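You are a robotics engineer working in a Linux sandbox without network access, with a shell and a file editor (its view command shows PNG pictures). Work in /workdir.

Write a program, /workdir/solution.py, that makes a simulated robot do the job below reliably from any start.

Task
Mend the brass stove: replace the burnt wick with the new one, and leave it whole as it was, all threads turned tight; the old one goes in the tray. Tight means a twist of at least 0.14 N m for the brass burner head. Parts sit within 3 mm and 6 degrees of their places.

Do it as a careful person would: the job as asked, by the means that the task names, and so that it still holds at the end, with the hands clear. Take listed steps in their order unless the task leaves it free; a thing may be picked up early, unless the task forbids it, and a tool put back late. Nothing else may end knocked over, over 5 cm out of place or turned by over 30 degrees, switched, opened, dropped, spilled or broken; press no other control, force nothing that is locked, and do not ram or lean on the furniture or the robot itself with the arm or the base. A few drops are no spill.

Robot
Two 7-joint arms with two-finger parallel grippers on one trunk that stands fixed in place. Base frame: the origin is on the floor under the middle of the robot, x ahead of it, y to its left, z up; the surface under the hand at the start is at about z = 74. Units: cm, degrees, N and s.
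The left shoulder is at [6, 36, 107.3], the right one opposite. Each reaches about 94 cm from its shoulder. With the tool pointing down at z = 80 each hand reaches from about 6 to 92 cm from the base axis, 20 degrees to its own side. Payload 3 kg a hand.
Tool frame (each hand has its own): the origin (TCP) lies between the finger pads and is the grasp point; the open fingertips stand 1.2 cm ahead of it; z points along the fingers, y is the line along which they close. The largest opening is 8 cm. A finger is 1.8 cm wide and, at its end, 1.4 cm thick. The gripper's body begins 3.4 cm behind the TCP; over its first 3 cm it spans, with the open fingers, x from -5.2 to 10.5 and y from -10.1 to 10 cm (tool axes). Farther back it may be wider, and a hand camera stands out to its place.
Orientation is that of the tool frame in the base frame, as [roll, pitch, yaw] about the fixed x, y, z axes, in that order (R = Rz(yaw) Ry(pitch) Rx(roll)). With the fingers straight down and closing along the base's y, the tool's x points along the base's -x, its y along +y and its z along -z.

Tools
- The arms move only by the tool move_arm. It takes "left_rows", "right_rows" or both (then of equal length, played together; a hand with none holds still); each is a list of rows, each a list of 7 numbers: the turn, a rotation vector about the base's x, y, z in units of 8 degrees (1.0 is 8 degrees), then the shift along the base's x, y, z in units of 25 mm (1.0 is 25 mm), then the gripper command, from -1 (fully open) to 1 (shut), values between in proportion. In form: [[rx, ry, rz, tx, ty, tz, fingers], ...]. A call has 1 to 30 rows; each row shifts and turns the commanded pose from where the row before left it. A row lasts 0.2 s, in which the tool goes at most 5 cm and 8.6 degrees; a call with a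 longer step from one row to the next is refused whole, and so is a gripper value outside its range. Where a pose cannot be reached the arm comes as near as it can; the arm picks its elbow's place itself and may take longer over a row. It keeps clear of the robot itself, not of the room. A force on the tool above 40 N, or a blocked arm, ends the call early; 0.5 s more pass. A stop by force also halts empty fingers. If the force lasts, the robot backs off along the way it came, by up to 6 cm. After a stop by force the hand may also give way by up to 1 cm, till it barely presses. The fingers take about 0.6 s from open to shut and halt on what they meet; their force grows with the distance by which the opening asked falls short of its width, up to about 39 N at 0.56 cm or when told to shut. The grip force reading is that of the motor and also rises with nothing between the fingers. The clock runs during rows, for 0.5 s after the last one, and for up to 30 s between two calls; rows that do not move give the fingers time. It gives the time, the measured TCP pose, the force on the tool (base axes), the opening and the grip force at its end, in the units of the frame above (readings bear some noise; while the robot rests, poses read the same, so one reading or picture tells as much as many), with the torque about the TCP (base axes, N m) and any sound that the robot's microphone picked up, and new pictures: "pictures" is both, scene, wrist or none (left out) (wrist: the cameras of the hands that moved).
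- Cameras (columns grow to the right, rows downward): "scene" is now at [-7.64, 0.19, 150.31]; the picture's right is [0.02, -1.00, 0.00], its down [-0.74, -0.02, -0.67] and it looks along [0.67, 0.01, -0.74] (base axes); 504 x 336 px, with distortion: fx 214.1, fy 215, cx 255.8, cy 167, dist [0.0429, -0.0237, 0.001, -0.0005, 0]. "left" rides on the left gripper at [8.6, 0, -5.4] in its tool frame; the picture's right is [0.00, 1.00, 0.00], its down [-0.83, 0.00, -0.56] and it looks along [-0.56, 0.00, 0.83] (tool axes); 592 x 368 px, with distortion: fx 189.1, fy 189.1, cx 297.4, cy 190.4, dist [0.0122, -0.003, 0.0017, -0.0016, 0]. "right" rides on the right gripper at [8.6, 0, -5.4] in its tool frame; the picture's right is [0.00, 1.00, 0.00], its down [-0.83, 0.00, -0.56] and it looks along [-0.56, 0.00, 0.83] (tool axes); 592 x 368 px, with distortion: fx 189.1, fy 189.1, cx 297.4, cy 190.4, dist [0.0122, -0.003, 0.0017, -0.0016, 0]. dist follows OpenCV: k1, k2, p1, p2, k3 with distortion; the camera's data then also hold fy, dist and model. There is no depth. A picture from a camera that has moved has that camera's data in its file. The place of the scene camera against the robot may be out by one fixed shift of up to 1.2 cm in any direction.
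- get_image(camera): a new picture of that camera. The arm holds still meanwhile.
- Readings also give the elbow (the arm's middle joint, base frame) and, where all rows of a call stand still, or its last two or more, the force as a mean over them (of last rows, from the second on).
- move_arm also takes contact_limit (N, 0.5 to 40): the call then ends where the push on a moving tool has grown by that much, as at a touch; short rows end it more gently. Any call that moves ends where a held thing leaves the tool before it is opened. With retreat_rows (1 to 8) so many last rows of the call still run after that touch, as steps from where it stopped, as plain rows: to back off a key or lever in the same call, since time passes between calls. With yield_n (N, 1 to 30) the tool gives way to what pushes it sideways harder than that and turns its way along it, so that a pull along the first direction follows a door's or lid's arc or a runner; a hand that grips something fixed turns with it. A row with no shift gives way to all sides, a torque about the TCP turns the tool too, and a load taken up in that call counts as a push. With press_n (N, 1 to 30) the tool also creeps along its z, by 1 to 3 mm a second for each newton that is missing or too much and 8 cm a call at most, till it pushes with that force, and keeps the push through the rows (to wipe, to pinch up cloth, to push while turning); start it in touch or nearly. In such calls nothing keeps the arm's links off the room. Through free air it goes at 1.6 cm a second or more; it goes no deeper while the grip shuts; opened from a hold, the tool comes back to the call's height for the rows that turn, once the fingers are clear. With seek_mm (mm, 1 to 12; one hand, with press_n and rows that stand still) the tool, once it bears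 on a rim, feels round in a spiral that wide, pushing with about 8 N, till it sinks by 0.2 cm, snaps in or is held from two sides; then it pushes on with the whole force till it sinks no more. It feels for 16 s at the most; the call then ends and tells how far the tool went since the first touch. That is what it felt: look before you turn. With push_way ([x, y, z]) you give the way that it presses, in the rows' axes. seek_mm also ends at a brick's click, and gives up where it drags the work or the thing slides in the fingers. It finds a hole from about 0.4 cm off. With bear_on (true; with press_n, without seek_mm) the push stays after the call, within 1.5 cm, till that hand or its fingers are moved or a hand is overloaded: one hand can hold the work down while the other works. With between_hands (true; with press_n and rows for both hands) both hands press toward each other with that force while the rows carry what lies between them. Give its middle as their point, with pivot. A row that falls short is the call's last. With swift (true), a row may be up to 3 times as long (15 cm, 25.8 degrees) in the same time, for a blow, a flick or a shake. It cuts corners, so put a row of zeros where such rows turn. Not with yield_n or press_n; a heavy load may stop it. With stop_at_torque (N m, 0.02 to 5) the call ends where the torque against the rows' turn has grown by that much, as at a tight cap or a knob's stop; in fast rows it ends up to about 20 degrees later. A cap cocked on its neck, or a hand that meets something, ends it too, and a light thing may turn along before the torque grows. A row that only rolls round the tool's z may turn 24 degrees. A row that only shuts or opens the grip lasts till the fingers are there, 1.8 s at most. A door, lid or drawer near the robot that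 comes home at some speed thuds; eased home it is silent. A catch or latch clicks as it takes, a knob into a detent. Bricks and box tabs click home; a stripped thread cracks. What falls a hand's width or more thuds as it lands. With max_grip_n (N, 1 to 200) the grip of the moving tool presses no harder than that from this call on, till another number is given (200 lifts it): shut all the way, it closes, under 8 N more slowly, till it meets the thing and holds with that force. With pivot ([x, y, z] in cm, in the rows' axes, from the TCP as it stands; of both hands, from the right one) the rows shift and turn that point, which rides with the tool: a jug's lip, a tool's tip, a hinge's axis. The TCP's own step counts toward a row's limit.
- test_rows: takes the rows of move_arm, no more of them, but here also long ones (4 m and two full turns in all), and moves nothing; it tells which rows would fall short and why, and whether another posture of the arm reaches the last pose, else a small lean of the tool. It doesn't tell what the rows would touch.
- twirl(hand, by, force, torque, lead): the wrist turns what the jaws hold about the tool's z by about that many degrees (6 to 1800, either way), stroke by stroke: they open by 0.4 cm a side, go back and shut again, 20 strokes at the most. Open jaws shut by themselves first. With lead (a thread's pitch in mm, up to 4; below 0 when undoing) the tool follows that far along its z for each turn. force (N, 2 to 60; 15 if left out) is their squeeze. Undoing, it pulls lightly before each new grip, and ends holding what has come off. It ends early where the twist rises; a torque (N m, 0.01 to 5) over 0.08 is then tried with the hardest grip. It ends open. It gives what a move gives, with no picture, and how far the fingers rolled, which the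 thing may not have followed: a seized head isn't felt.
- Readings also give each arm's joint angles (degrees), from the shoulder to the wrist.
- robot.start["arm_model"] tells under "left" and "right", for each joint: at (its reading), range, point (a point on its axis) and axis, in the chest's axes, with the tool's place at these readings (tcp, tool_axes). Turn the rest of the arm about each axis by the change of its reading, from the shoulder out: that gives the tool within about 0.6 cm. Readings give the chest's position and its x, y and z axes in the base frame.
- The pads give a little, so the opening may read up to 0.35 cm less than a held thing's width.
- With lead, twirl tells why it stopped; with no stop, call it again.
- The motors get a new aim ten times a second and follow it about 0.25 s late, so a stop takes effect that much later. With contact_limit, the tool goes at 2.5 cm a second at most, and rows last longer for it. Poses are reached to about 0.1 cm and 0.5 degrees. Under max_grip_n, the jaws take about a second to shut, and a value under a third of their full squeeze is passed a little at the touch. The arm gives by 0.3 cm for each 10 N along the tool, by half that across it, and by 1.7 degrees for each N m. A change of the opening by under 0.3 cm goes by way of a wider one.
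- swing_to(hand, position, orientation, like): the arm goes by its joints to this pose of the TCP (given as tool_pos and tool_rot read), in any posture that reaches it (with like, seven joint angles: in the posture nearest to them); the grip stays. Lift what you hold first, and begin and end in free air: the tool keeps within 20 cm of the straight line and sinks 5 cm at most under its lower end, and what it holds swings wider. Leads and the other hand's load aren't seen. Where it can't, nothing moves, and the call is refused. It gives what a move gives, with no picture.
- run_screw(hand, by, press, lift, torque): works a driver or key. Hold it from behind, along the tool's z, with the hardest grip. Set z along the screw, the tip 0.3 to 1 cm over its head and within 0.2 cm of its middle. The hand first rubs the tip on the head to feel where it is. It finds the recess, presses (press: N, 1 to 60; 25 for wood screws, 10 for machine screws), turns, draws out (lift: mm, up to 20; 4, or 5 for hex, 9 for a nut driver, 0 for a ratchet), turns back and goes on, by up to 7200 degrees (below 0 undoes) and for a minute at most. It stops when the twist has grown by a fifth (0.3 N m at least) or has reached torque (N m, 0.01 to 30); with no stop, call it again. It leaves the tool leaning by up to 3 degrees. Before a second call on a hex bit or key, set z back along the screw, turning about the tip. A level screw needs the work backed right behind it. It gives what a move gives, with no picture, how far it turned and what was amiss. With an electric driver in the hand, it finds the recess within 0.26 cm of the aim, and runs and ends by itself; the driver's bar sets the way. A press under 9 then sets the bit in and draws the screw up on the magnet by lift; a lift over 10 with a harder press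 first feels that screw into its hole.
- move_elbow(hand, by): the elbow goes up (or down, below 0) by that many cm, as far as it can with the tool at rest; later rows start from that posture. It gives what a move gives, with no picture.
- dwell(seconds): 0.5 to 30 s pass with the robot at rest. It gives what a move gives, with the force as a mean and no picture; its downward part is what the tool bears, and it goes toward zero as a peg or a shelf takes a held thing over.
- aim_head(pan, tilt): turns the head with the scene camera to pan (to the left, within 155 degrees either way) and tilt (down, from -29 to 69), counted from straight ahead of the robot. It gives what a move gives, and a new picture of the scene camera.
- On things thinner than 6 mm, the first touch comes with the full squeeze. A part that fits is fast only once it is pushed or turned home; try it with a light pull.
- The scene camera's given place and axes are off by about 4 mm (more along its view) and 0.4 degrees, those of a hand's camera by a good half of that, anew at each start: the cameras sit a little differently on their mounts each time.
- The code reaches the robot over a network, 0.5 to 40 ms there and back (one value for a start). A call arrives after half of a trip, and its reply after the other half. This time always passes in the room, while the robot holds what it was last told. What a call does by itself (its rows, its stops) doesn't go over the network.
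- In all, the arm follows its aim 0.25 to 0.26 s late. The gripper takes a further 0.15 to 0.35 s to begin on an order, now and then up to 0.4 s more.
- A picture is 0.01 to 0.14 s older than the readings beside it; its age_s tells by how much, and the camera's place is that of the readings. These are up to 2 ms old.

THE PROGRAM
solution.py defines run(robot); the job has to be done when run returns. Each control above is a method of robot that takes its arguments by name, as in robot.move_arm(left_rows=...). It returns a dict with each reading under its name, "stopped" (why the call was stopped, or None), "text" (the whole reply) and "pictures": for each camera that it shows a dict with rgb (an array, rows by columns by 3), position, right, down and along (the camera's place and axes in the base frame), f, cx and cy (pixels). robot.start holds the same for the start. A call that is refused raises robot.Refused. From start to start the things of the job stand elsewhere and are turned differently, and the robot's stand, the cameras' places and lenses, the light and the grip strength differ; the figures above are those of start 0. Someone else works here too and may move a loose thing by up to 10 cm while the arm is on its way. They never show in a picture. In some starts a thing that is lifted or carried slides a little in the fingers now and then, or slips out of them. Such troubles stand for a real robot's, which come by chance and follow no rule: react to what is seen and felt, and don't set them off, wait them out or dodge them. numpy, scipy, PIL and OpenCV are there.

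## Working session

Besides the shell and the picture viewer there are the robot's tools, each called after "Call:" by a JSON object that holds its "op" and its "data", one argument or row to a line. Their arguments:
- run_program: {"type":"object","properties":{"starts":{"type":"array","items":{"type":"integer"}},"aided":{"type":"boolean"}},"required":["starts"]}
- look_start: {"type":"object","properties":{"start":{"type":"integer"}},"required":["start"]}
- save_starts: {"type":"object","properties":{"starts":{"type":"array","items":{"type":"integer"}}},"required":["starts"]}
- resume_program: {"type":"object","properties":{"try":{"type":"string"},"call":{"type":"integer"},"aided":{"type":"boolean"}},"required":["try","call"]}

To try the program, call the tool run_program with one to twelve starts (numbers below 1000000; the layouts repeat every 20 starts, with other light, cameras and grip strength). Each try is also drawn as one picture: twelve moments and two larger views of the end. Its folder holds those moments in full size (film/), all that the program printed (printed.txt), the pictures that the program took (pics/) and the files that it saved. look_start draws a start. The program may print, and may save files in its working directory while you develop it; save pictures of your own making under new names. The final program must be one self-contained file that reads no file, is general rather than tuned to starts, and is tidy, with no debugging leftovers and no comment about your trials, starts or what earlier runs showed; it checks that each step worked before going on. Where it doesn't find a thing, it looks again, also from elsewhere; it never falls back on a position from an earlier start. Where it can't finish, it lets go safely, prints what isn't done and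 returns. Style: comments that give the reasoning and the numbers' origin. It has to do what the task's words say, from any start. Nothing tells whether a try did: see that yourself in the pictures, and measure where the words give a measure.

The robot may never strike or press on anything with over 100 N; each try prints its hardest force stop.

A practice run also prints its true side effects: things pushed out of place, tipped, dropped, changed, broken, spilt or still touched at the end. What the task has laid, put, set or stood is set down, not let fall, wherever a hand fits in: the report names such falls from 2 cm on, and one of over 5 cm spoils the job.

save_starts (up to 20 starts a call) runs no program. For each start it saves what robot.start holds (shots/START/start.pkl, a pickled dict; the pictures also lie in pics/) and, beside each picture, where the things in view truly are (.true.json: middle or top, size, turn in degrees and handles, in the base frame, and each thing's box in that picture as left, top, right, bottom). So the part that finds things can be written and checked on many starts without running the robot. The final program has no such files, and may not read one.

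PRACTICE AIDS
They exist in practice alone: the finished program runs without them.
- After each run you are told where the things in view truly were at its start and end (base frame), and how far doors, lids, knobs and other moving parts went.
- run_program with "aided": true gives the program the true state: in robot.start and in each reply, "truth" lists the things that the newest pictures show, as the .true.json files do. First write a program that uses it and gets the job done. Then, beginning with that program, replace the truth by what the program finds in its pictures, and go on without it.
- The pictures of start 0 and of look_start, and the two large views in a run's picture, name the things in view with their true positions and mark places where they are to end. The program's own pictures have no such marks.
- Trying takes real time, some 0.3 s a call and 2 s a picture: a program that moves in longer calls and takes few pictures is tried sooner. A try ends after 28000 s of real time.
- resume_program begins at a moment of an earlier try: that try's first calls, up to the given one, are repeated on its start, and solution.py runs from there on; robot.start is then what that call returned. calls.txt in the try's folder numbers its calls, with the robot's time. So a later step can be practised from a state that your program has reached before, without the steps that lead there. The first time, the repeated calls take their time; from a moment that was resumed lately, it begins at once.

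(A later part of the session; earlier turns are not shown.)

```bash
cd /workdir && cat src/b_shapes.py; cat dev/wrap.py; cat dev/cases.py; cat dev/mkresume.py; cat mk.sh
```

```text
# ---------------------------------------------------------------- the things
# Sizes were measured by fitting these outlines to close pictures. The stove and all its parts
# share one frame: the origin lies under the middle of the tank, x points away from the pump.
# So a part is in its place when its pose equals the tank's.

def rod(radius, low, high, pose=np.eye(4), pitch=0.2):
    return Turned([(0, low), (radius, low), (radius, high), (0, high)], pose, pitch)


def cap(shoulder, wall):
    """Both caps stand on the floor of the burner head, 11.2 above the tank's foot."""
    radius, top = np.max(shoulder, 0)
    return Shape(Turned([(radius - wall, 11.2), (radius, 11.2), *shoulder,
                         (0, top), (0, top - wall), (radius - wall, top - wall)]))


THIRDS = [frame(turn=(0, 0, angle)) for angle in (0, 120, 240)]
DOME = [(6.23 * np.cos(a) ** 0.613, 1.78 + 3.87 * np.sin(a) ** 0.613) for a in np.radians(np.arange(0, 81, 10))]
STEM = Turned([(0, 6.6), (2.1, 6.6), (2.15, 7.09), (2.0, 7.09), (1.95, 6.8),  # the dish round its foot
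               (0.6, 6.8), (0.6, 9.11), (0.38, 9.11), (0.38, 9.76), (0, 9.76)])
PUMP = Turned([(0, 5.5), (0.65, 5.5), (0.65, 7.19), (0.2, 7.19), (0.2, 8), (0.67, 8), (0.67, 8.69), (0, 8.69)],
              frame((0, 0, 3.05), (0, -90, 0)))
SOCKETS = [Turned([(0, 1.92), (0.56, 1.92), (0.56, 4.16), (0.42, 4.16), (0.42, 2.4), (0, 2.4)],
                  third @ frame((6.62, 0, 0))) for third in THIRDS]
TANK = Shape(Turned([(0, 0), (5.93, 0), (5.93, 0.4), (6.23, 0.5), *DOME, (0, 5.65)], pitch=0.4),
             rod(0.74, 5.4, 5.7, frame(4.29 * level(-60))), STEM, PUMP, *SOCKETS)
REST = Shape(Turned([(6.06, 15.33), (6.98, 15.33), (6.98, 15.5), (6.06, 15.5)], pitch=0.4),
             rod(1.085, 15.28, 16.3, pitch=0.4),
             *[Block((0, -0.245, 15.26), (6.97, 0.245, 16.37), third) for third in THIRDS],
             *[rod(0.283, 2.4, 15.33, third @ frame((6.59, 0, 0)), 0.4) for third in THIRDS])
BURNER = Shape(STEM)
WICK = Shape(Turned([(0.86, 6.8), (1.73, 6.8), (1.9, 6.97), (1.9, 7.83), (1.73, 8), (0.86, 8),
                     (0.71, 7.85), (0.71, 6.95)]))
HEAD = Shape(Turned([(0.45, 9.2), (0.97, 9.2), (0.97, 10.4), (2.19, 10.4), (2.19, 11.61), (2.13, 11.67),
                     (2.02, 11.67), (2.02, 11.14), (0.81, 11.34), (0.81, 12.69), (0.69, 12.81), (0, 12.81),
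                     (0, 10), (0.45, 10)]))
INNER_CAP = cap([(1.11, 13.35)], 0.17)
OUTER_CAP = cap([(1.855, 13.94), (1.705, 14.09)], 0.12)

THREAD = 0.4  # how much higher the head stands before its thread takes

TABLE = 74.0  # as described; measured anew from the stove's height
# The board's origin is the middle of its top; it carries one low peg. The tray's lies on the table.
BOARD_HEIGHT = 1.2
BOARD = Shape(Block((-11, -17, -BOARD_HEIGHT), (11, 17, 0)), rod(0.6, 0, 0.8, frame((-4.9, -12.1, 0))))
TRAY_FLOOR = 0.4
TRAY = Shape(Block((-4.5, -5.5, 0), (4.5, 5.5, TRAY_FLOOR)),
             *[Block(low, (4.5, 5.5, 2.6), frame(turn=(0, 0, angle)))
               for low in ((4.1, -5.5, 0), (-4.5, 5.1, 0)) for angle in (0, 180)])

# Colours as ranges of ln(R/G), ln(G/B) and ln(G), each less that of the table's mat in the same
# camera, which takes out the light and the colour cast. The ranges hold what the things showed.
COLOURS = {
    "mat": ((-0.04, 0.04), (-0.04, 0.04), (-1.0, 0.45)),
    "wood": ((0.18, 0.42), (0.1, 0.45), (-0.8, 0.8)),
    "red": ((0.95, 3.0), (-0.25, 0.27), (-2.5, 0.3)),
    "brass": ((0.27, 0.8), (0.52, 1.6), (-2.0, 0.8)),
    "rust": ((0.45, 1.3), (0.25, 0.75), (-3.3, 0.3)),
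    "steel": ((0.02, 0.14), (-0.16, -0.045), (-1.3, 0.7)),
    "white": ((0.06, 0.2), (-0.045, 0.1), (-0.5, 1.5)),
    "char": ((0.19, 0.45), (0.03, 0.235), (-2.6, -0.6)),
}


class Part(Body):
    """A loose part and the way to handle it.

    hold: where the TCP goes in the plain grip from above; waist: the height of the middle of what
    the pads meet; width, gap: the jaws' opening on it and round it; rests: the tilts it lies still
    at; entry: how far above its place it first meets the stove; least: the score of `best_fit` that
    counts as seeing it, about two thirds of its usual one.
    """

    def __init__(self, name, shape, colours, hold, waist, width, gap, squeeze, rests, entry, least):
        super().__init__(shape, None, colours)
        self.name, self.rests, self.entry, self.least = name, rests, entry, least
        self.hold, self.waist = np.array(hold, float), waist * Z
        self.width, self.gap, self.squeeze = width, gap, squeeze
        self.seated, self.failed_grips = True, []

    def lose(self):
        self.lost, self.seated = True, False


def make_parts():
    # The holds keep the fingertips (1.2 past the TCP) just above the rim that each part stands in.
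    # Wicks get a soft grip, caps a middling one; the head and the thin spoke need all there is.
    wick = dict(shape=WICK, hold=8.5 * Z, waist=7.4, width=3.75, gap=5.4, squeeze=20, rests=(0, 90), entry=3)
    return (Part("pot rest", REST, ("char",), (2.15, 0, 15.8), 15.8, 0.48, 2.2, 200, (0,), 1.8, 0.9),
            Part("outer cap", OUTER_CAP, ("rust", "char"), 13.15 * Z, 12.65, 3.7, 5.4, 25, (0, 90, 180), 2.2, 1.0),
            Part("inner cap", INNER_CAP, ("steel",), 13.1 * Z, 12.3, 2.2, 3.8, 25, (0, 90, 180), 1.65, 0.75),
            Part("burner head", HEAD, ("brass", "rust"), 11.3 * Z, 11.05, 4.33, 6.2, 200, (0, 46, 90, 143), 0.6, 0.8),
            Part("burnt wick", colours=("char",), least=0.9, **wick),
            Part("new wick", colours=("white",), least=1.3, **wick))


@functools.lru_cache(None)
def joined(*shapes):
    return Shape(*[solid for shape in shapes for solid in shape.solids])


@functools.lru_cache(None)
def gripper(opening, whole):
    """The fingers, with the whole span of the housing or only the palm that its camera looks past."""
    half = opening / 2
    solids = [Block((-5.2, -10.1, -20), (10.5, 10.1, -3.4), pitch=1) if whole
              else Block((-3, -10.1, -6), (1.8, 10.1, -3.4), pitch=1)]
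    for side in (frame(), frame(turn=(0, 0, 180))):
        solids += [Block((-0.9, half, -0.7), (0.9, half + 1.4, 1.2), side),
                   Block((-1, -1.9, -3.6), (1, 0, 0), side @ frame((0, half + 1.6, 0), (32, 0, 0)))]
    return Shape(*solids)




# ================================================================ DEV WRAPPER
import pickle, sys, time, traceback
np.set_printoptions(precision=2, suppress=True, linewidth=200)
NAMES={'pot rest':'rest','outer cap':'outer','inner cap':'inner','burner head':'burner','burnt wick':'burnt','new wick':'new wick'}
class Dev:
    def __init__(s,robot):
        s.robot=robot; s.Refused=robot.Refused; s.log=[]; s.start=robot.start; s.truth={}; s.keep('start',{},robot.start); s.time=0; s.n=0
    def keep(s,name,kw,r):
        r=dict(r); P={}
        for c,p in (r.get('pictures') or {}).items():
            p=dict(p); p['png']=cv2.imencode('.png',p.pop('rgb'))[1]; P[c]=p
        r['pictures']=P; s.log.append((name,kw,r))
        if P: s.truth={t['name']:t for t in r.get('truth') or [] if 'centre' in t}
    def __getattr__(s,name):
        def call(**kw):
            try: r=getattr(s.robot,name)(**kw)
            except s.robot.Refused as e:
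                s.log.append((name,kw,str(e))); raise
            s.keep(name,kw,r); s.time=r.get('time',s.time); s.n+=1
            if 'heard' in r['text']: say('heard',[l for l in r['text'].split('\n') if 'heard' in l])
            return r
        return call
    def true(s,key): return next((t for n,t in s.truth.items() if key in n),None)
DEV=None; LINES=[]
def say(*a):
    LINES.append('#%d t%.0f '%(DEV.n,DEV.time)+' '.join(str(x) for x in a))
    if DEV.loud: print(LINES[-1],flush=True)
def err(part):
    t=DEV.true(NAMES[part.name])
    if t is None or part.pose is None: return ''
    return 'ERR %s tilt %.1f/%s'%(part.middle-t['centre'],tilt_of(part.pose),t.get('tilt'))
SC=[]
_best_fit=best_fit
def best_fit(*a,**k):
    s=_best_fit(*a,**k); SC.append(round(float(s),2)); return s
CASES=[]
_vinit=View.__init__
def vinit(s,p,h): _vinit(s,p,h); s.index=len(DEV.log)-1; s.side=h.side
View.__init__=vinit
def code(x):
    if isinstance(x,View): return ('view',x.index,x.side)
    if isinstance(x,Part): return ('part',x.name)
    if isinstance(x,list) and x and isinstance(x[0],View): return ('views',[code(v) for v in x])
    return ('raw',x)
def snapshot(j,name,a,k):
    b=j.bench
    return dict(name=name,n=DEV.n,args=[code(x) for x in a],kw=k,side=j.hand.side,mat=b.mat,tight=b.tight,truth=DEV.truth,
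        bodies=[(x.pose,x.lost,getattr(x,'seated',None)) for x in (b.tank,b.board,b.tray,*b.parts)],
        hands={h.side:dict(mount=h.mount,mat_tint=h.mat_tint,grasp=h.grasp,load=h.load and h.load.name) for h in (j.left,j.right)})
def hook(cls,name,after):
    f=getattr(cls,name)
    @functools.wraps(f)
    def g(self,*a,**k):
        n=len(SC); t=time.process_time()
        if name in ('sight','sight_load','sight_stove','recognise','recognise_rest','sight_tray'): CASES.append(snapshot(self,name,a,k))
        try: r=f(self,*a,**k)
        except Exception as e:
            say(name,[x.name for x in a if isinstance(x,Part)],'RAISED',type(e).__name__,e,SC[n:][-3:]); raise
        say(name,after(self,r,*a,**k),SC[n:][-3:],'%.1fs'%(time.process_time()-t)); return r
    setattr(cls,name,g)
def stove_text(s,*_,**__):
    b=s.bench; t=DEV.true('tank'); o='%s yaw %.1f'%(b.axis,heading(b.tank.pose[:3,0]))
    if t: a=t['yaw']+90; o+=' ERR %s %.1f'%((b.axis-np.array(t['centre'])-0.83*level(a))[:2],wrap(heading(b.tank.pose[:3,0])-a))
    return o
def tool_text(s): h=s.hand; return 'at %s F%s T%s op %.2f'%(stance_of(h.pose),h.reading('wrist_force'),h.reading('torque'),h.opening)
hook(Watch,'sight_stove',stove_text)
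hook(Watch,'calibrate',lambda s,*_: stove_text(s)+' mount %s %s'%(s.hand.mount[:3,3],turn_of(s.hand.mount)))
hook(Watch,'survey',lambda s,*_: 'tray %s %.0f board %s %.0f clutter %d'%(s.bench.tray.middle,heading(s.bench.tray.pose[:3,0]),s.bench.board.pose[:3,3],heading(s.bench.board.pose[:3,0]),len(s.bench.clutter)))
hook(Watch,'sight',lambda s,r,p,*_: '%s %s %s'%(p.name,p.middle,err(p)))
hook(Watch,'sight_load',lambda s,r,v: '%s in hand %s %s %s'%(s.hand.load.name,carry(s.hand.grasp,s.hand.load.hold),turn_of(s.hand.grasp@DOWN),err(s.hand.load)))
hook(Watch,'recognise',lambda s,r,p,v,pl: '%s near %s %s %s'%(p.name,pl,r,(p.middle,round(tilt_of(p.pose)),err(p)) if r else ''))
hook(Watch,'recognise_rest',lambda s,r,p,v,pl: '%s near %s %s %s'%(p.name,pl,r,(p.middle,err(p)) if r else ''))
hook(Job,'grip',lambda s,r,p,*_: p.name+' '+tool_text(s))
hook(Job,'insert',lambda s,r,p,g: '%s %s miss %s'%(p.name,r,stance_of(s.hand.pose)-g)+' F%s'%s.hand.reading('wrist_force'))
hook(Job,'turn_head',lambda s,r,by,**k: '%.0f %s '%(by,r)+tool_text(s))
hook(Job,'grip_head',lambda s,r,y: 'rise %.2f'%r)
hook(Job,'lifts_off',lambda s,r,h: str(r)+' '+tool_text(s))
hook(Job,'sight_tray',lambda s,r,v: '')
for _n in ('take_off','discard','put_on','search'): hook(Job,_n,lambda s,r,p: '======== '+p.name)
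_run=run
def run(robot,loud=False):
    global DEV
    DEV=Dev(robot); DEV.loud=loud
    try: _run(DEV)
    except Exception:
        print(traceback.format_exc()[-1500:])
    finally:
        if not loud:
            pickle.dump(DEV.log,open('log.pkl','wb')); pickle.dump(CASES,open('cases.pkl','wb')); open('trace.txt','w').write('\n'.join(LINES)+'\n')
        print('time',DEV.time,'calls',DEV.n)
"""Rebuilds logged sightings for offline evaluation with the present sources."""
exec(open('/workdir/dev/env2.py').read())
NAMES={'pot rest':'rest','outer cap':'outer','inner cap':'inner','burner head':'burner','burnt wick':'burnt','new wick':'new wick'}
class Run:
    def __init__(s,run):
        s.run=run; s.log=pickle.load(open(f'/workdir/runs/{run}/log.pkl','rb')); s.cases=pickle.load(open(f'/workdir/runs/{run}/cases.pkl','rb')); s.start=s.log[0][2]
    def view(s,job,i,side='right'):
        h=getattr(job,side); r=s.log[i][2]; h.reply=r; p=dict(r['pictures'][side]); p['rgb']=cv2.imdecode(p['png'],1); return View(p,h)
    def build(s,c):
        job=Job(s); b=job.bench; b.mat=c['mat']; b.tight=c['tight']; P={p.name:p for p in b.parts}
        for x,(pose,lost,seated) in zip((b.tank,b.board,b.tray,*b.parts),c['bodies']):
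            x.pose,x.lost=pose,lost
            if seated is not None: x.seated=seated
        for side,d in c['hands'].items():
            h=getattr(job,side); h.mount,h.mat_tint,h.grasp,h.load=d['mount'],d['mat_tint'],d['grasp'],P.get(d['load'])
        job.hand=getattr(job,c['side'])
        def dec(x):
            if x[0]=='view': return s.view(job,x[1],x[2])
            if x[0]=='views': return [dec(v) for v in x[1]]
            return P[x[1]] if x[0]=='part' else x[1]
        return job,[dec(x) for x in c['args']]
    def case(s,n,name): return next(c for c in s.cases if c['n']==n and c['name']==name)
def true(c,key): return next((t for n,t in c['truth'].items() if NAMES.get(key,key) in n),None)
SC=[]; _bf=best_fit
def best_fit(*a,**k):
    s=_bf(*a,**k); SC.append(round(float(s),2)); return s
def crop(view,bodies,at,half=60,sc=3,others=()):
    c=view.project(np.array(at,float)).astype(int); c=np.clip(c,half,view.size-half)
    return draw(view,bodies,(c[0]-half,c[1]-half,c[0]+half,c[1]+half),sc=sc,others=others)
"""python dev/mkresume.py RUN N EXPERIMENT.py : solution.py that starts from the logged state at case N"""
import sys,pickle,glob,base64
run,n,exp=sys.argv[1],int(sys.argv[2]),sys.argv[3]
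c=[c for c in pickle.load(open(f'/workdir/runs/{run}/cases.pkl','rb')) if c['n']==n][0]
c={k:v for k,v in c.items() if k in('bodies','hands','mat','tight','side')}
s=''.join(open(f).read() for f in sorted(glob.glob('/workdir/src/*.py')))+open('/workdir/dev/wrap.py').read()
s+='''
import base64
STATE=pickle.loads(base64.b64decode(%r))
def restored(robot):
    c=STATE; job=Job(robot); b=job.bench; b.mat=c['mat']; b.tight=c['tight']; P={p.name:p for p in b.parts}
    for x,(pose,lost,seated) in zip((b.tank,b.board,b.tray,*b.parts),c['bodies']):
        x.pose,x.lost=pose,lost
        if seated is not None: x.seated=seated
    for side,d in c['hands'].items():
        h=getattr(job,side); h.mount,h.mat_tint,h.grasp,h.load=d['mount'],d['mat_tint'],d['grasp'],P.get(d['load']); h.calibrated=h.mat_tint is not None
        h.gap=0 if h.load else h.opening; h.width=h.opening
    job.hand=getattr(job,c['side']); return job
'''%base64.b64encode(pickle.dumps(c)).decode()+open('/workdir/dev/'+exp).read()
open('/workdir/solution.py','w').write(s)
#!/bin/bash
# ./mk.sh            final program
# ./mk.sh dev [x.py] with the logging wrapper and extra hooks
cd /workdir
cat src/*.py > solution.py
if [ "$1" = dev ]; then cat dev/wrap.py >> solution.py; [ -n "$2" ] && cat dev/$2 >> solution.py; fi
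python -c "import solution" && wc -l solution.py
```

View /workdir/view/out.png

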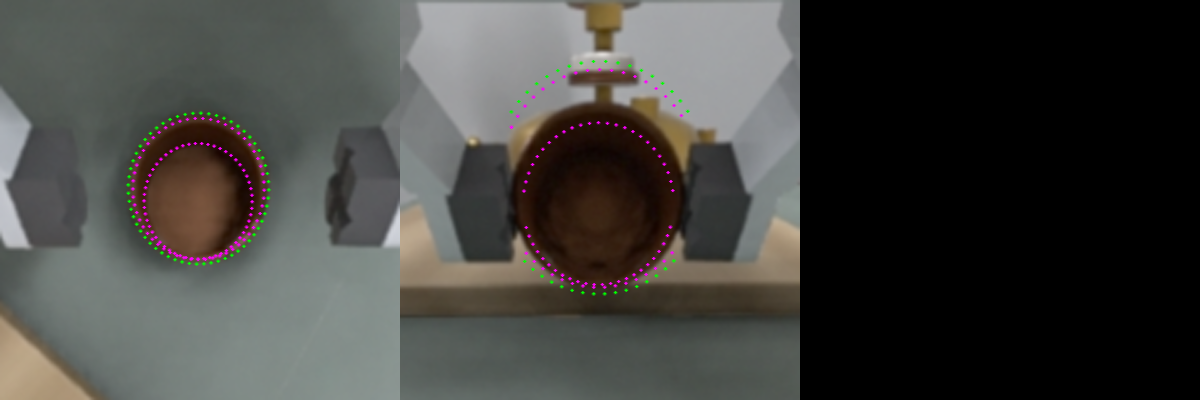

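```bash
cd /workdir && cat /tmp/u7.py; grep -n "" runs/017_start6/trace.txt | sed -n 1,200p | cut -c1-190 | tail -120 | head -70; cat src/a_geometry.py | sed -n 1,80p
```

```text
exec(open('/workdir/dev/cases.py').read())
ims=[]; R=Run('017_start6')
c=R.case(318,'sight'); job,a=R.build(c); ims.append(crop(a[1][0],[a[0]],a[0].middle,80,2.5))
c=R.case(325,'sight_load'); job,a=R.build(c); p=job.hand.load; print(p.middle,tilt_of(p.pose),true(c,'outer')); ims.append(crop(a[0],[p],p.middle,80,2.5))
sheet(ims,3,'out')
66:#145 t330 sight_load burnt wick in hand [ 0.08 -0.    0.04] [-0.   0.3  0. ] ERR [-0.05  0.05 -0.08] tilt 0.2/0 [1.62, 1.61] 0.5s
67:#149 t336 sight burnt wick [58.64 21.81 74.97] ERR [ 0.04  0.01 -0.03] tilt 0.0/0 [1.66] 0.1s
68:#149 t336 discard ======== burnt wick [1.62, 1.61, 1.66] 1.7s
69:#151 t341 sight new wick [ 51.26 -14.85  75.77] ERR [-0.04  0.05 -0.03] tilt 0.0/0 [1.99] 0.1s
70:#154 t346 grip new wick at [ 51.33 -14.78  77.01  14.9   -0.1   -0.1 ] F[ 0.9 -0.7  0.1] T[ 0.01  0.03 -0.01] op 3.67 [1.99] 0.3s
71:#157 t350 sight_load new wick in hand [0.08 0.   0.14] [ 0.   0.1 -0. ] ERR [ 0.06  0.02 -0.05] tilt 0.4/0 [1.72, 1.83] 0.3s
72:#157 t350 sight_stove [60.91 -1.69 75.17] yaw 1.2 ERR [-0.02 -0.  ] 0.2 [1.07] 0.2s
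73:#162 t358 insert new wick True miss [-0.05  0.01 -0.05  0.01  0.2  -0.3 ] F[-0.2  1.   0.4] [] 0.0s
74:#166 t364 sight_stove [60.88 -1.69 75.17] yaw 1.5 ERR [-0.05 -0.  ] 0.5 [1.18] 0.8s
75:#166 t364 sight new wick [60.81 -1.7  82.63] ERR [0.01 0.   0.03] tilt 0.5/0 [2.18] 0.3s
76:#166 t364 put_on ======== new wick [1.07, 1.18, 2.18] 2.4s
77:#168 t370 sight burner head [ 52.52 -29.96  75.78] ERR [ 0.02  0.04 -0.02] tilt 0.0/0 [1.59] 0.1s
78:#171 t375 grip burner head at [ 52.51 -29.94  76.15   0.3   -0.2    0.2 ] F[-1.2 -0.6  0.1] T[-0.02  0.02  0.  ] op 4.34 [1.59] 0.2s
79:#174 t382 sight_load burner head in hand [-0.02  0.    0.08] [-0.  -0.2  0. ] ERR [-0.05  0.01 -0.04] tilt 0.1/0 [1.27, 1.31] 0.7s
80:#174 t382 sight_stove [60.74 -1.7  75.17] yaw 1.5 ERR [-0.19 -0.01] 0.5 [1.26] 0.5s
81:#179 t387 insert burner head True miss [-0.03 -0.09  0.4   0.26 -0.1  -0.  ] F[ 0.4 -0.1 -1. ] [] 0.0s
82:#181 t394 turn_head -255 True at [ 60.83  -1.77  86.85 -72.3   -0.1   -0.  ] F[-2.1 -3.9  8.4] T[-0.05  0.12  0.  ] op 4.34 [] 0.0s
83:#185 t405 sight_stove [60.68 -1.71 75.17] yaw 1.0 ERR [-0.15 -0.02] 0.0 [1.3] 1.5s
84:#185 t405 sight burner head [60.68 -1.71 86.39] ERR [-0.12 -0.01 -0.11] tilt 0.0/0 [1.5] 0.1s
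85:#188 t411 grip burner head at [ 60.66  -1.58  86.78 183.     0.1   -0.1 ] F[-0.2 -0.1 -0.8] T[-0.06  0.02  0.01] op 4.34 [1.3, 1.5] 1.9s
86:#188 t411 grip_head rise 0.21 [1.3, 1.5] 1.9s
87:#189 t418 turn_head -255 True at [ 60.88  -1.88  86.7  -72.2    0.1   -0.1 ] F[ 2.  -3.5 10. ] T[-0.11 -0.09 -0.03] op 4.34 [] 0.0s
88:#193 t429 sight_stove [60.7  -1.79 75.17] yaw -0.6 ERR [-0.23  0.02] 0.4 [1.32] 1.1s
89:#193 t429 sight burner head [60.7  -1.79 86.31] ERR [-0.1   0.01 -0.09] tilt 0.0/0 [1.47] 0.1s
90:#196 t434 grip burner head at [ 60.64  -1.78  86.58 183.2   -0.3    0.1 ] F[-0.2 -0.6 -0.7] T[0.01 0.01 0.02] op 4.26 [1.32, 1.47] 1.6s
91:#196 t434 grip_head rise 0.13 [1.32, 1.47] 1.6s
92:#197 t441 turn_head -255 True at [ 60.89  -1.96  86.5  -72.1   -0.2   -0.3 ] F[ 2.2 -1.1  8.6] T[-0.09  0.18 -0.02] op 4.26 [] 0.0s
93:#201 t452 sight_stove [60.71 -1.79 75.17] yaw -1.2 ERR [-0.22  0.03] -0.2 [1.3] 1.4s
94:#201 t452 sight burner head [60.71 -1.79 86.22] ERR [-0.09  0.01 -0.08] tilt 0.0/0 [1.49] 0.1s
95:#204 t458 grip burner head at [ 60.79  -1.79  86.47 183.3    0.1   -0.1 ] F[ 0.5  0.1 -0.1] T[ 0.04 -0.03  0.02] op 4.33 [1.3, 1.49] 1.9s
96:#204 t458 grip_head rise 0.04 [1.3, 1.49] 1.9s
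97:#205 t464 turn_head -255 True at [ 60.84  -1.81  86.38 -71.9    0.1   -0.1 ] F[-1.1 -4.1  9.5] T[-0.05  0.09  0.  ] op 4.33 [] 0.0s
98:#209 t475 sight_stove [60.71 -1.78 75.17] yaw -1.2 ERR [-0.22  0.03] -0.2 [1.32] 1.5s
99:#209 t475 sight burner head [60.71 -1.78 86.07] ERR [-0.09  0.02 -0.13] tilt 0.0/0 [1.49] 0.1s
100:#212 t481 grip burner head at [ 60.56  -1.77  86.29 183.3    0.    -0.  ] F[-0.8 -0.3  0. ] T[-0.03  0.    0.  ] op 4.35 [1.32, 1.49] 2.0s
101:#212 t481 grip_head rise -0.11 [1.32, 1.49] 2.0s
102:#213 t483 turn_head -255 False at [ 60.65  -1.6   86.27 138.2   -0.     0.1 ] F[-0.3 -1.7  0.5] T[-0.03 -0.03  0.08] op 4.35 [] 0.1s
103:#216 t488 sight_stove [60.76 -1.73 75.17] yaw 2.6 ERR [-0.17 -0.  ] -2.4 [1.06] 1.2s
104:#216 t488 sight burner head [60.76 -1.73 86.16] ERR [-0.04  0.07 -0.04] tilt 0.0/0 [1.19] 0.1s
105:#219 t493 grip burner head at [60.83 -1.69 86.53 89.9  -0.1  -0.3 ] F[0.  0.7 0.1] T[-0.03  0.    0.02] op 4.33 [1.06, 1.19] 1.4s
106:#219 t493 grip_head rise -0.02 [1.06, 1.19] 1.4s
107:#220 t494 turn_head 0 True at [60.84 -1.68 86.53 89.9  -0.1  -0.3 ] F[-4.  -2.7 11.7] T[-0.06  0.16  0.01] op 4.33 [] 0.0s
108:#221 t495 turn_head -2 True at [60.88 -1.65 86.52 87.9  -0.1  -0.3 ] F[-5.3 -3.2 16. ] T[-0.1   0.22  0.19] op 4.33 [] 0.0s
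109:#222 t496 turn_head -2 True at [60.89 -1.65 86.52 85.3  -0.1  -0.4 ] F[-3.2 -2.9 18.5] T[-0.12  0.23  0.18] op 4.33 [] 0.0s
110:#223 t496 turn_head -2 True at [60.89 -1.64 86.52 83.2  -0.1  -0.4 ] F[-3.5 -2.2 21.3] T[-0.14  0.27  0.21] op 4.33 [] 0.0s
111:#224 t497 turn_head -2 True at [60.9  -1.64 86.51 80.6  -0.1  -0.5 ] F[-3.3 -3.6 20.3] T[-0.08  0.27  0.23] op 4.33 [] 0.0s
112:#226 t498 turn_head -2 True at [60.91 -1.63 86.51 78.   -0.2  -0.6 ] F[-3.3 -2.2 20.5] T[-0.03  0.29  0.22] op 4.33 [] 0.0s
113:#228 t500 turn_head -2 True at [60.95 -1.56 86.5  76.1  -0.1  -0.5 ] F[-2.2 -1.6 20.2] T[0.09 0.28 0.39] op 4.33 [] 0.0s
114:#232 t504 put_on ======== burner head [1.49, 1.06, 1.19] 10.8s
115:#235 t509 sight inner cap [ 60.34 -33.98  75.05] ERR [ 0.04  0.02 -0.05] tilt 0.0/0 [1.63] 0.1s
116:#238 t513 grip inner cap at [ 60.36 -33.89  75.84   0.     0.1   -0.4 ] F[-0.8 -0.8  0.6] T[-0.02 -0.02  0.03] op 2.19 [1.63] 0.2s
117:#241 t519 sight_load inner cap in hand [ 0.02  0.   -0.03] [0.  0.4 0. ] ERR [ 0.05 -0.   -0.08] tilt 0.4/0 [1.59, 1.66] 0.5s
118:#241 t519 sight_stove [61.   -1.64 75.17] yaw 2.2 ERR [-0.03  0.03] 0.2 [1.27] 0.6s
119:#247 t526 insert inner cap True miss [ 0.06  0.07  0.16 -0.13 -0.1  -0.4 ] F[0.4 0.8 0.5] [] 0.0s
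120:#251 t532 sight_stove [61.01 -1.64 75.17] yaw 2.3 ERR [-0.01  0.03] 0.3 [1.26] 0.7s
121:#251 t532 sight inner cap [60.99 -1.65 87.49] ERR [-0.01 -0.05 -0.01] tilt 0.6/0 [1.4] 0.3s
122:#251 t532 put_on ======== inner cap [1.27, 1.26, 1.4] 2.8s
123:#253 t538 sight outer cap [ 60.66 -25.99  75.42] ERR [0.06 0.01 0.02] tilt 0.0/0 [1.61] 0.1s
124:#256 t543 grip outer cap at [ 60.6  -25.92  76.06  -0.2   -0.1   -0.2 ] F[ 0.4 -0.1  1. ] T[-0.02 -0.01  0.03] op 3.73 [1.61] 0.2s
125:#259 t546 put_on ['outer cap'] RAISED Mishap it slipped out of the fingers [1.61]
126:#265 t556 recognise outer cap near [ 60.65 -17.94  76.58] False  [] 0.1s
127:#279 t584 recognise outer cap near [ 61.   -25.51  75.07] True (array([ 60.83, -25.71,  75.49]), 179, 'ERR [ 0.03 -0.01  0.09] tilt 179.5/0') [1.99, 1.45] 4.2s
128:#279 t584 search ======== outer cap [1.99, 1.45] 5.6s
129:#281 t595 sight outer cap [ 60.79 -25.71  75.49] ERR [-0.01 -0.01  0.09] tilt 179.5/0 [1.19] 0.1s
130:#284 t599 grip outer cap at [ 60.78 -25.62  75.91  30.05  -0.19 -25.9 ] F[ 0.1  0.6 -0.5] T[ 0.02  0.01 -0.04] op 3.65 [1.19] 0.2s
131:#287 t606 sight_load outer cap in hand [ 0.43 -0.    0.82] [   0.   -154.65   -0.  ] ERR [0.04 0.04 0.03] tilt 106.7/74 [1.86, 2.13] 0.4s
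132:#291 t612 put_on ======== outer cap [1.19, 1.86, 2.13] 1.3s
133:#297 t624 recognise outer cap near [ 60.38 -27.96  75.38] True (array([ 59.99, -27.9 ,  75.83]), 90, 'ERR [-0.01 -0.   -0.07] tilt 90.0/90') [1.59, 1.58] 4.7s
134:#297 t624 search ======== outer cap [1.59, 1.58] 5.1s
135:#299 t633 sight outer cap [ 59.94 -27.84  75.83] ERR [-0.06  0.06 -0.07] tilt 90.0/90 [1.82] 0.1s
"""Replaces the burnt wick of the brass stove.

The stove is taken apart from the top (pot rest, outer cap, inner cap, burner head, wick) and
built up again in the reverse order. Each thing is found by its colour and then measured by
laying its outline on the edges in the hand camera's pictures. Units: cm, degrees, N, N m.
"""
import collections
import functools
import itertools

import cv2
import numpy as np
from scipy.spatial.transform import Rotation

X, Y, Z = np.eye(3)


# ---------------------------------------------------------------- geometry

def frame(at=(0, 0, 0), turn=(0, 0, 0)):
    """A 4x4 pose from a place and a rotation vector in degrees."""
    pose = np.eye(4)
    pose[:3, :3] = cv2.Rodrigues(np.radians(np.array(turn, float)))[0]
    pose[:3, 3] = at
    return pose


def turn_of(pose):
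    return Rotation.from_matrix(pose[:3, :3]).as_rotvec(degrees=True)


def inverse(pose):
    back = np.eye(4)
    back[:3, :3] = pose[:3, :3].T
    back[:3, 3] = -pose[:3, 3] @ pose[:3, :3]
    return back


def carry(pose, points):
    return np.asarray(points, float) @ pose[:3, :3].T + pose[:3, 3]


def about(point, turn):
    return frame(point, turn) @ frame(-np.asarray(point))


def unit(vectors):
    return vectors / (np.linalg.norm(vectors, axis=-1, keepdims=True) + 1e-12)


def apart(a, b):
    """Distance in plan."""
    return np.linalg.norm(np.asarray(a)[..., :2] - np.asarray(b)[..., :2], axis=-1)


def wrap(angle, period=360):
    return (angle + period / 2) % period - period / 2


def heading(vector):
    return np.degrees(np.arctan2(vector[1], vector[0]))


def level(angle):
    return np.array([np.cos(np.radians(angle)), np.sin(np.radians(angle)), 0])


def tilt_of(pose):
    return np.degrees(np.arccos(np.clip(pose[2, 2], -1, 1)))


def steps(length, pitch):
    """Evenly spaced fractions along an edge of that length."""
    count = max(1, round(length / pitch))
    return (np.arange(count) + 0.5) / count


def grid(pitch, x=0, y=0, z=0):
    """All shifts within +-x, +-y and +-z, as one list with z running fastest."""
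    axes = [pitch * np.arange(-round(reach / pitch), round(reach / pitch) + 1) for reach in (x, y, z)]
```

```bash
cd /workdir && sed -n 135,175p runs/017_start6/trace.txt | cut -c1-200; sed -n 80,200p src/a_geometry.py
```

```text
#299 t633 sight outer cap [ 59.94 -27.84  75.83] ERR [-0.06  0.06 -0.07] tilt 90.0/90 [1.82] 0.1s
#302 t638 grip outer cap at [ 60.04 -27.87  75.87  90.25   0.19 -26.1 ] F[ 0.6  0.5 -0.4] T[ 0.01  0.   -0.01] op 3.66 [1.82] 0.2s
#305 t643 sight_load outer cap in hand [ 0.45  0.   -0.17] [  0.  -63.9  -0. ] ERR [ 0.07 -0.02  0.  ] tilt 15.7/164 [1.83, 1.92] 0.5s
#309 t649 put_on ======== outer cap [1.82, 1.83, 1.92] 1.0s
#315 t662 recognise outer cap near [ 60.46 -28.03  75.38] True (array([ 60.46, -27.88,  75.49]), 179, 'ERR [-0.04  0.02  0.09] tilt 179.2/180') [1.83, 1.5] 3.9s
#315 t662 search ======== outer cap [1.83, 1.5] 4.2s
#318 t676 sight outer cap [ 60.43 -27.88  75.49] ERR [-0.07  0.02  0.09] tilt 179.2/180 [1.37] 0.2s
#321 t680 grip outer cap at [ 60.45 -27.89  75.76 -45.34   0.08  47.8 ] F[-0.4  0.3  0.1] T[-0.03  0.   -0.04] op 3.68 [1.37] 0.4s
#325 t691 sight_load outer cap in hand [-0.54  0.02  0.58] [  0.   113.46  -0.  ] ERR [-0.04 -1.73  0.26] tilt 87.6/107 [0.67, 1.15] 0.5s
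#329 t696 sight outer cap [ 60.21 -25.34  75.83] ERR [ 0.01  0.16 -0.07] tilt 90.0/90 [1.51] 0.2s
#329 t696 put_on ======== outer cap [0.67, 1.15, 1.51] 1.8s
#331 t698 sight outer cap [ 60.22 -25.39  75.83] ERR [ 0.02  0.11 -0.07] tilt 90.0/90 [1.65] 0.1s
#334 t703 grip outer cap at [ 60.19 -25.39  75.74  89.7    0.4    0.2 ] F[-0.3  0.8  0. ] T[0.01 0.   0.02] op 3.60 [1.65] 0.2s
#337 t706 sight_load outer cap in hand [-0.51  0.   -0.09] [-0.  89.8  0. ] ERR [0.01 0.05 0.02] tilt 90.0/90 [1.36, 1.41] 0.5s
#341 t712 sight outer cap [ 60.49 -26.08  75.83] ERR [-0.01  0.02  0.03] tilt 90.0/90 [1.56] 0.1s
#341 t712 put_on ======== outer cap [1.36, 1.41, 1.56] 1.1s
#343 t715 sight outer cap [ 60.48 -26.08  75.83] ERR [-0.02  0.02  0.03] tilt 90.0/90 [1.58] 0.1s
#346 t719 grip outer cap at [ 60.48 -26.08  75.87  89.1   -0.1   -0.3 ] F[-0.1 -0.5 -0.1] T[ 0.01 -0.04  0.01] op 3.60 [1.58] 0.2s
#349 t722 sight_load outer cap in hand [-0.51  0.    0.05] [ 0.  90.3 -0. ] ERR [0.   0.   0.04] tilt 90.0/90 [1.35, 1.35] 0.4s
#353 t728 sight outer cap [ 60.63 -25.97  75.83] ERR [0.03 0.03 0.03] tilt 90.0/90 [1.6] 0.1s
#353 t728 put_on ======== outer cap [1.35, 1.35, 1.6] 0.9s
#355 t730 sight outer cap [ 60.63 -26.    75.83] ERR [0.03 0.   0.03] tilt 90.0/90 [1.61] 0.1s
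#358 t735 grip outer cap at [ 60.53 -25.89  75.85  89.6   -0.    -0.1 ] F[-0.7  0.   0.3] T[ 0.01  0.02 -0.03] op 3.59 [1.61] 0.2s
#361 t738 sight_load outer cap in hand [-0.4   0.    0.02] [ 0.  90.1  0. ] ERR [ 0.02  0.04 -0.05] tilt 90.0/90 [1.4, 1.38] 0.6s
#365 t744 sight outer cap [ 60.47 -25.98  75.83] ERR [-0.03  0.02 -0.07] tilt 90.0/90 [1.69] 0.1s
#365 t744 put_on ======== outer cap [1.4, 1.38, 1.69] 1.1s
#367 t747 sight outer cap [ 60.44 -25.98  75.83] ERR [-0.06  0.02 -0.07] tilt 90.0/90 [1.61] 0.1s
#370 t751 grip outer cap at [ 60.43 -25.99  75.95  90.    -0.     0.2 ] F[-0.7 -0.4 -0.7] T[0.03 0.03 0.  ] op 3.64 [1.61] 0.2s
#373 t754 sight_load outer cap in hand [-0.51  0.    0.12] [ 0.  89.8  0. ] ERR [ 0.02  0.09 -0.  ] tilt 90.0/90 [1.44, 1.49] 0.5s
#377 t761 sight outer cap [ 60.91 -25.95  75.83] ERR [ 0.01  0.05 -0.07] tilt 90.0/90 [1.65] 0.1s
#377 t761 put_on ======== outer cap [1.44, 1.49, 1.65] 1.0s
#379 t763 sight outer cap [ 60.88 -25.94  75.83] ERR [-0.02  0.06 -0.07] tilt 90.0/90 [1.68] 0.1s
#382 t768 grip outer cap at [ 60.8  -25.95  75.81  89.3    0.1    0.1 ] F[-0.2 -0.2  0.1] T[-0.02 -0.02  0.01] op 3.61 [1.68] 0.2s
#385 t770 sight_load outer cap in hand [-0.51  0.   -0.02] [ 0.  89.9  0. ] ERR [-0.03  0.03 -0.06] tilt 90.0/90 [1.41, 1.44] 0.5s
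#389 t777 sight outer cap [ 59.82 -26.12  75.83] ERR [ 0.02  0.08 -0.07] tilt 90.0/90 [1.62] 0.1s
#389 t777 put_on ======== outer cap [1.41, 1.44, 1.62] 0.9s
#391 t778 sight outer cap [ 59.83 -26.11  75.83] ERR [ 0.03  0.09 -0.07] tilt 90.0/90 [1.62] 0.1s
#394 t783 grip outer cap at [ 59.91 -26.06  75.76  87.8    0.1    0.1 ] F[ 0.4 -0.1  0. ] T[0.01 0.   0.01] op 3.59 [1.62] 0.2s
#397 t786 sight_load outer cap in hand [-0.45  0.   -0.07] [ 0.  89.9  0. ] ERR [-0.04 -0.03  0.01] tilt 90.0/90 [1.38, 1.36] 0.4s
#401 t793 sight outer cap [ 60.8  -25.95  75.83] ERR [ 0.    0.05 -0.07] tilt 90.0/90 [1.63] 0.1s
#401 t793 put_on ======== outer cap [1.38, 1.36, 1.63] 0.9s
    axes = [pitch * np.arange(-round(reach / pitch), round(reach / pitch) + 1) for reach in (x, y, z)]
    return np.stack(np.meshgrid(*axes, indexing="ij"), -1).reshape(-1, 3)


class Solid:
    """A piece of a shape. Its edges are rows of (point, tangent, normals of the two faces)."""

    def place(self, pose, edges):
        self.back = inverse(pose)
        self.edges = np.array(edges, float) @ pose[:3, :3].T
        self.edges[:, 0] += pose[:3, 3]


class Turned(Solid):
    """A solid of revolution; its (radius, height) outline runs counter-clockwise."""
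    FACETS = 48
    CELL = 0.02

    def __init__(self, outline, pose=np.eye(4), pitch=0.2):
        outline = np.array(outline, float)
        runs = np.roll(outline, -1, 0) - outline
        normals = unit(runs[:, ::-1] * [1, -1])

        def spin(rz, angle):
            return np.stack(np.broadcast_arrays(rz[0] * np.cos(angle), rz[0] * np.sin(angle), rz[1]), -1)

        edges = []
        around = 2 * np.pi * np.arange(self.FACETS) / self.FACETS
        half = np.pi / self.FACETS
        for corner, run, normal, before in zip(outline, runs, normals, np.roll(normals, 1, 0)):
            if corner[0] > 0:
                a = 2 * np.pi * steps(2 * np.pi * corner[0], pitch)
                edges.append([spin(corner, a), spin((1, 0), a + np.pi / 2), spin(before, a), spin(normal, a)])
            if abs(normal[0]) > 0.1 and corner[0] + run[0] / 2 > 0:
                edges += [[spin(corner + share * run, around), spin(unit(run), around),
                           spin(normal, around - half), spin(normal, around + half)]
                          for share in steps(np.linalg.norm(run), pitch)]
        self.place(pose, np.concatenate([np.stack(edge, 1) for edge in edges]))

        self.low = np.array([0, outline[:, 1].min() - 1])
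        self.high = outline.max(0) + 1
        inside = np.zeros(np.int32((self.high - self.low) / self.CELL + 2)[::-1], np.uint8)
        cv2.fillPoly(inside, [np.int32(np.round((outline - self.low) / self.CELL))], 1)
        self.table = self.CELL * (cv2.distanceTransform(1 - inside, cv2.DIST_L2, 5)
                                  - cv2.distanceTransform(inside, cv2.DIST_L2, 5))

    def distance(self, points):
        local = carry(self.back, points)
        r, z = np.hypot(local[..., 0], local[..., 1]), local[..., 2]
        near_r, near_z = np.minimum(r, self.high[0]), np.clip(z, self.low[1], self.high[1])
        cell = self.table[np.int32((near_z - self.low[1]) / self.CELL + 0.5), np.int32(near_r / self.CELL + 0.5)]
        return cell + np.hypot(r - near_r, z - near_z)


class Block(Solid):
    def __init__(self, low, high, pose=np.eye(4), pitch=0.4):
        self.middle, self.half = np.add(high, low) / 2, np.subtract(high, low) / 2
        edges = []
        for along, a, b in ((X, Y, Z), (Y, Z, X), (Z, X, Y)):
            for a_, b_ in itertools.product((a, -a), (b, -b)):
                edges += [[self.middle + self.half * (a_ + b_ + (2 * share - 1) * along), along, a_, b_]
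                          for share in steps(2 * self.half @ along, pitch)]
        self.place(pose, edges)

    def distance(self, points):
        out = np.abs(carry(self.back, points) - self.middle) - self.half
        return np.linalg.norm(np.maximum(out, 0), axis=-1) + np.minimum(out.max(-1), 0)


class Shape:
    def __init__(self, *solids):
        self.solids = solids
        self.edges = np.concatenate([solid.edges for solid in solids])
        self.sharp = np.sum(self.edges[:, 2] * self.edges[:, 3], 1) < 0.3
        self.exposed = np.concatenate([
            np.all([other.distance(solid.edges[:, 0]) > 0.03 for other in solids if other is not solid]
                   + [np.ones(len(solid.edges), bool)], 0) for solid in solids])
        points = self.edges[:, 0]
        self.cloud = points[np.unique(np.round(points / 0.4), axis=0, return_index=True)[1]]
        self.middle = (points.min(0) + points.max(0)) / 2
        self.radius = np.linalg.norm(points - self.middle, axis=1).max()

    def distance(self, points):
        return np.min([solid.distance(points) for solid in self.solids], 0)


class Body:
    def __init__(self, shape, pose, colours=()):
        self.shape, self.pose, self.colours = shape, pose, colours
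        self.lost = pose is None  # it has to be looked for; the pose is then only where it was last

    @property
    def middle(self):
        return carry(self.pose, self.shape.middle)

    @property
    def cloud(self):
        return carry(self.pose, self.shape.cloud)

    @property
    def foot(self):
        return carry(self.pose, self.shape.edges[:, 0])[:, 2].min()

    def distance(self, points):
        """Signed distance to the surface; far points get that to the bounding sphere, which is less."""
        rough = np.linalg.norm(points - self.middle, axis=-1) - self.shape.radius
        near = rough < 4.5
        if near.any():
            rough[near] = self.shape.distance(carry(inverse(self.pose), points[near]))
        return rough
```

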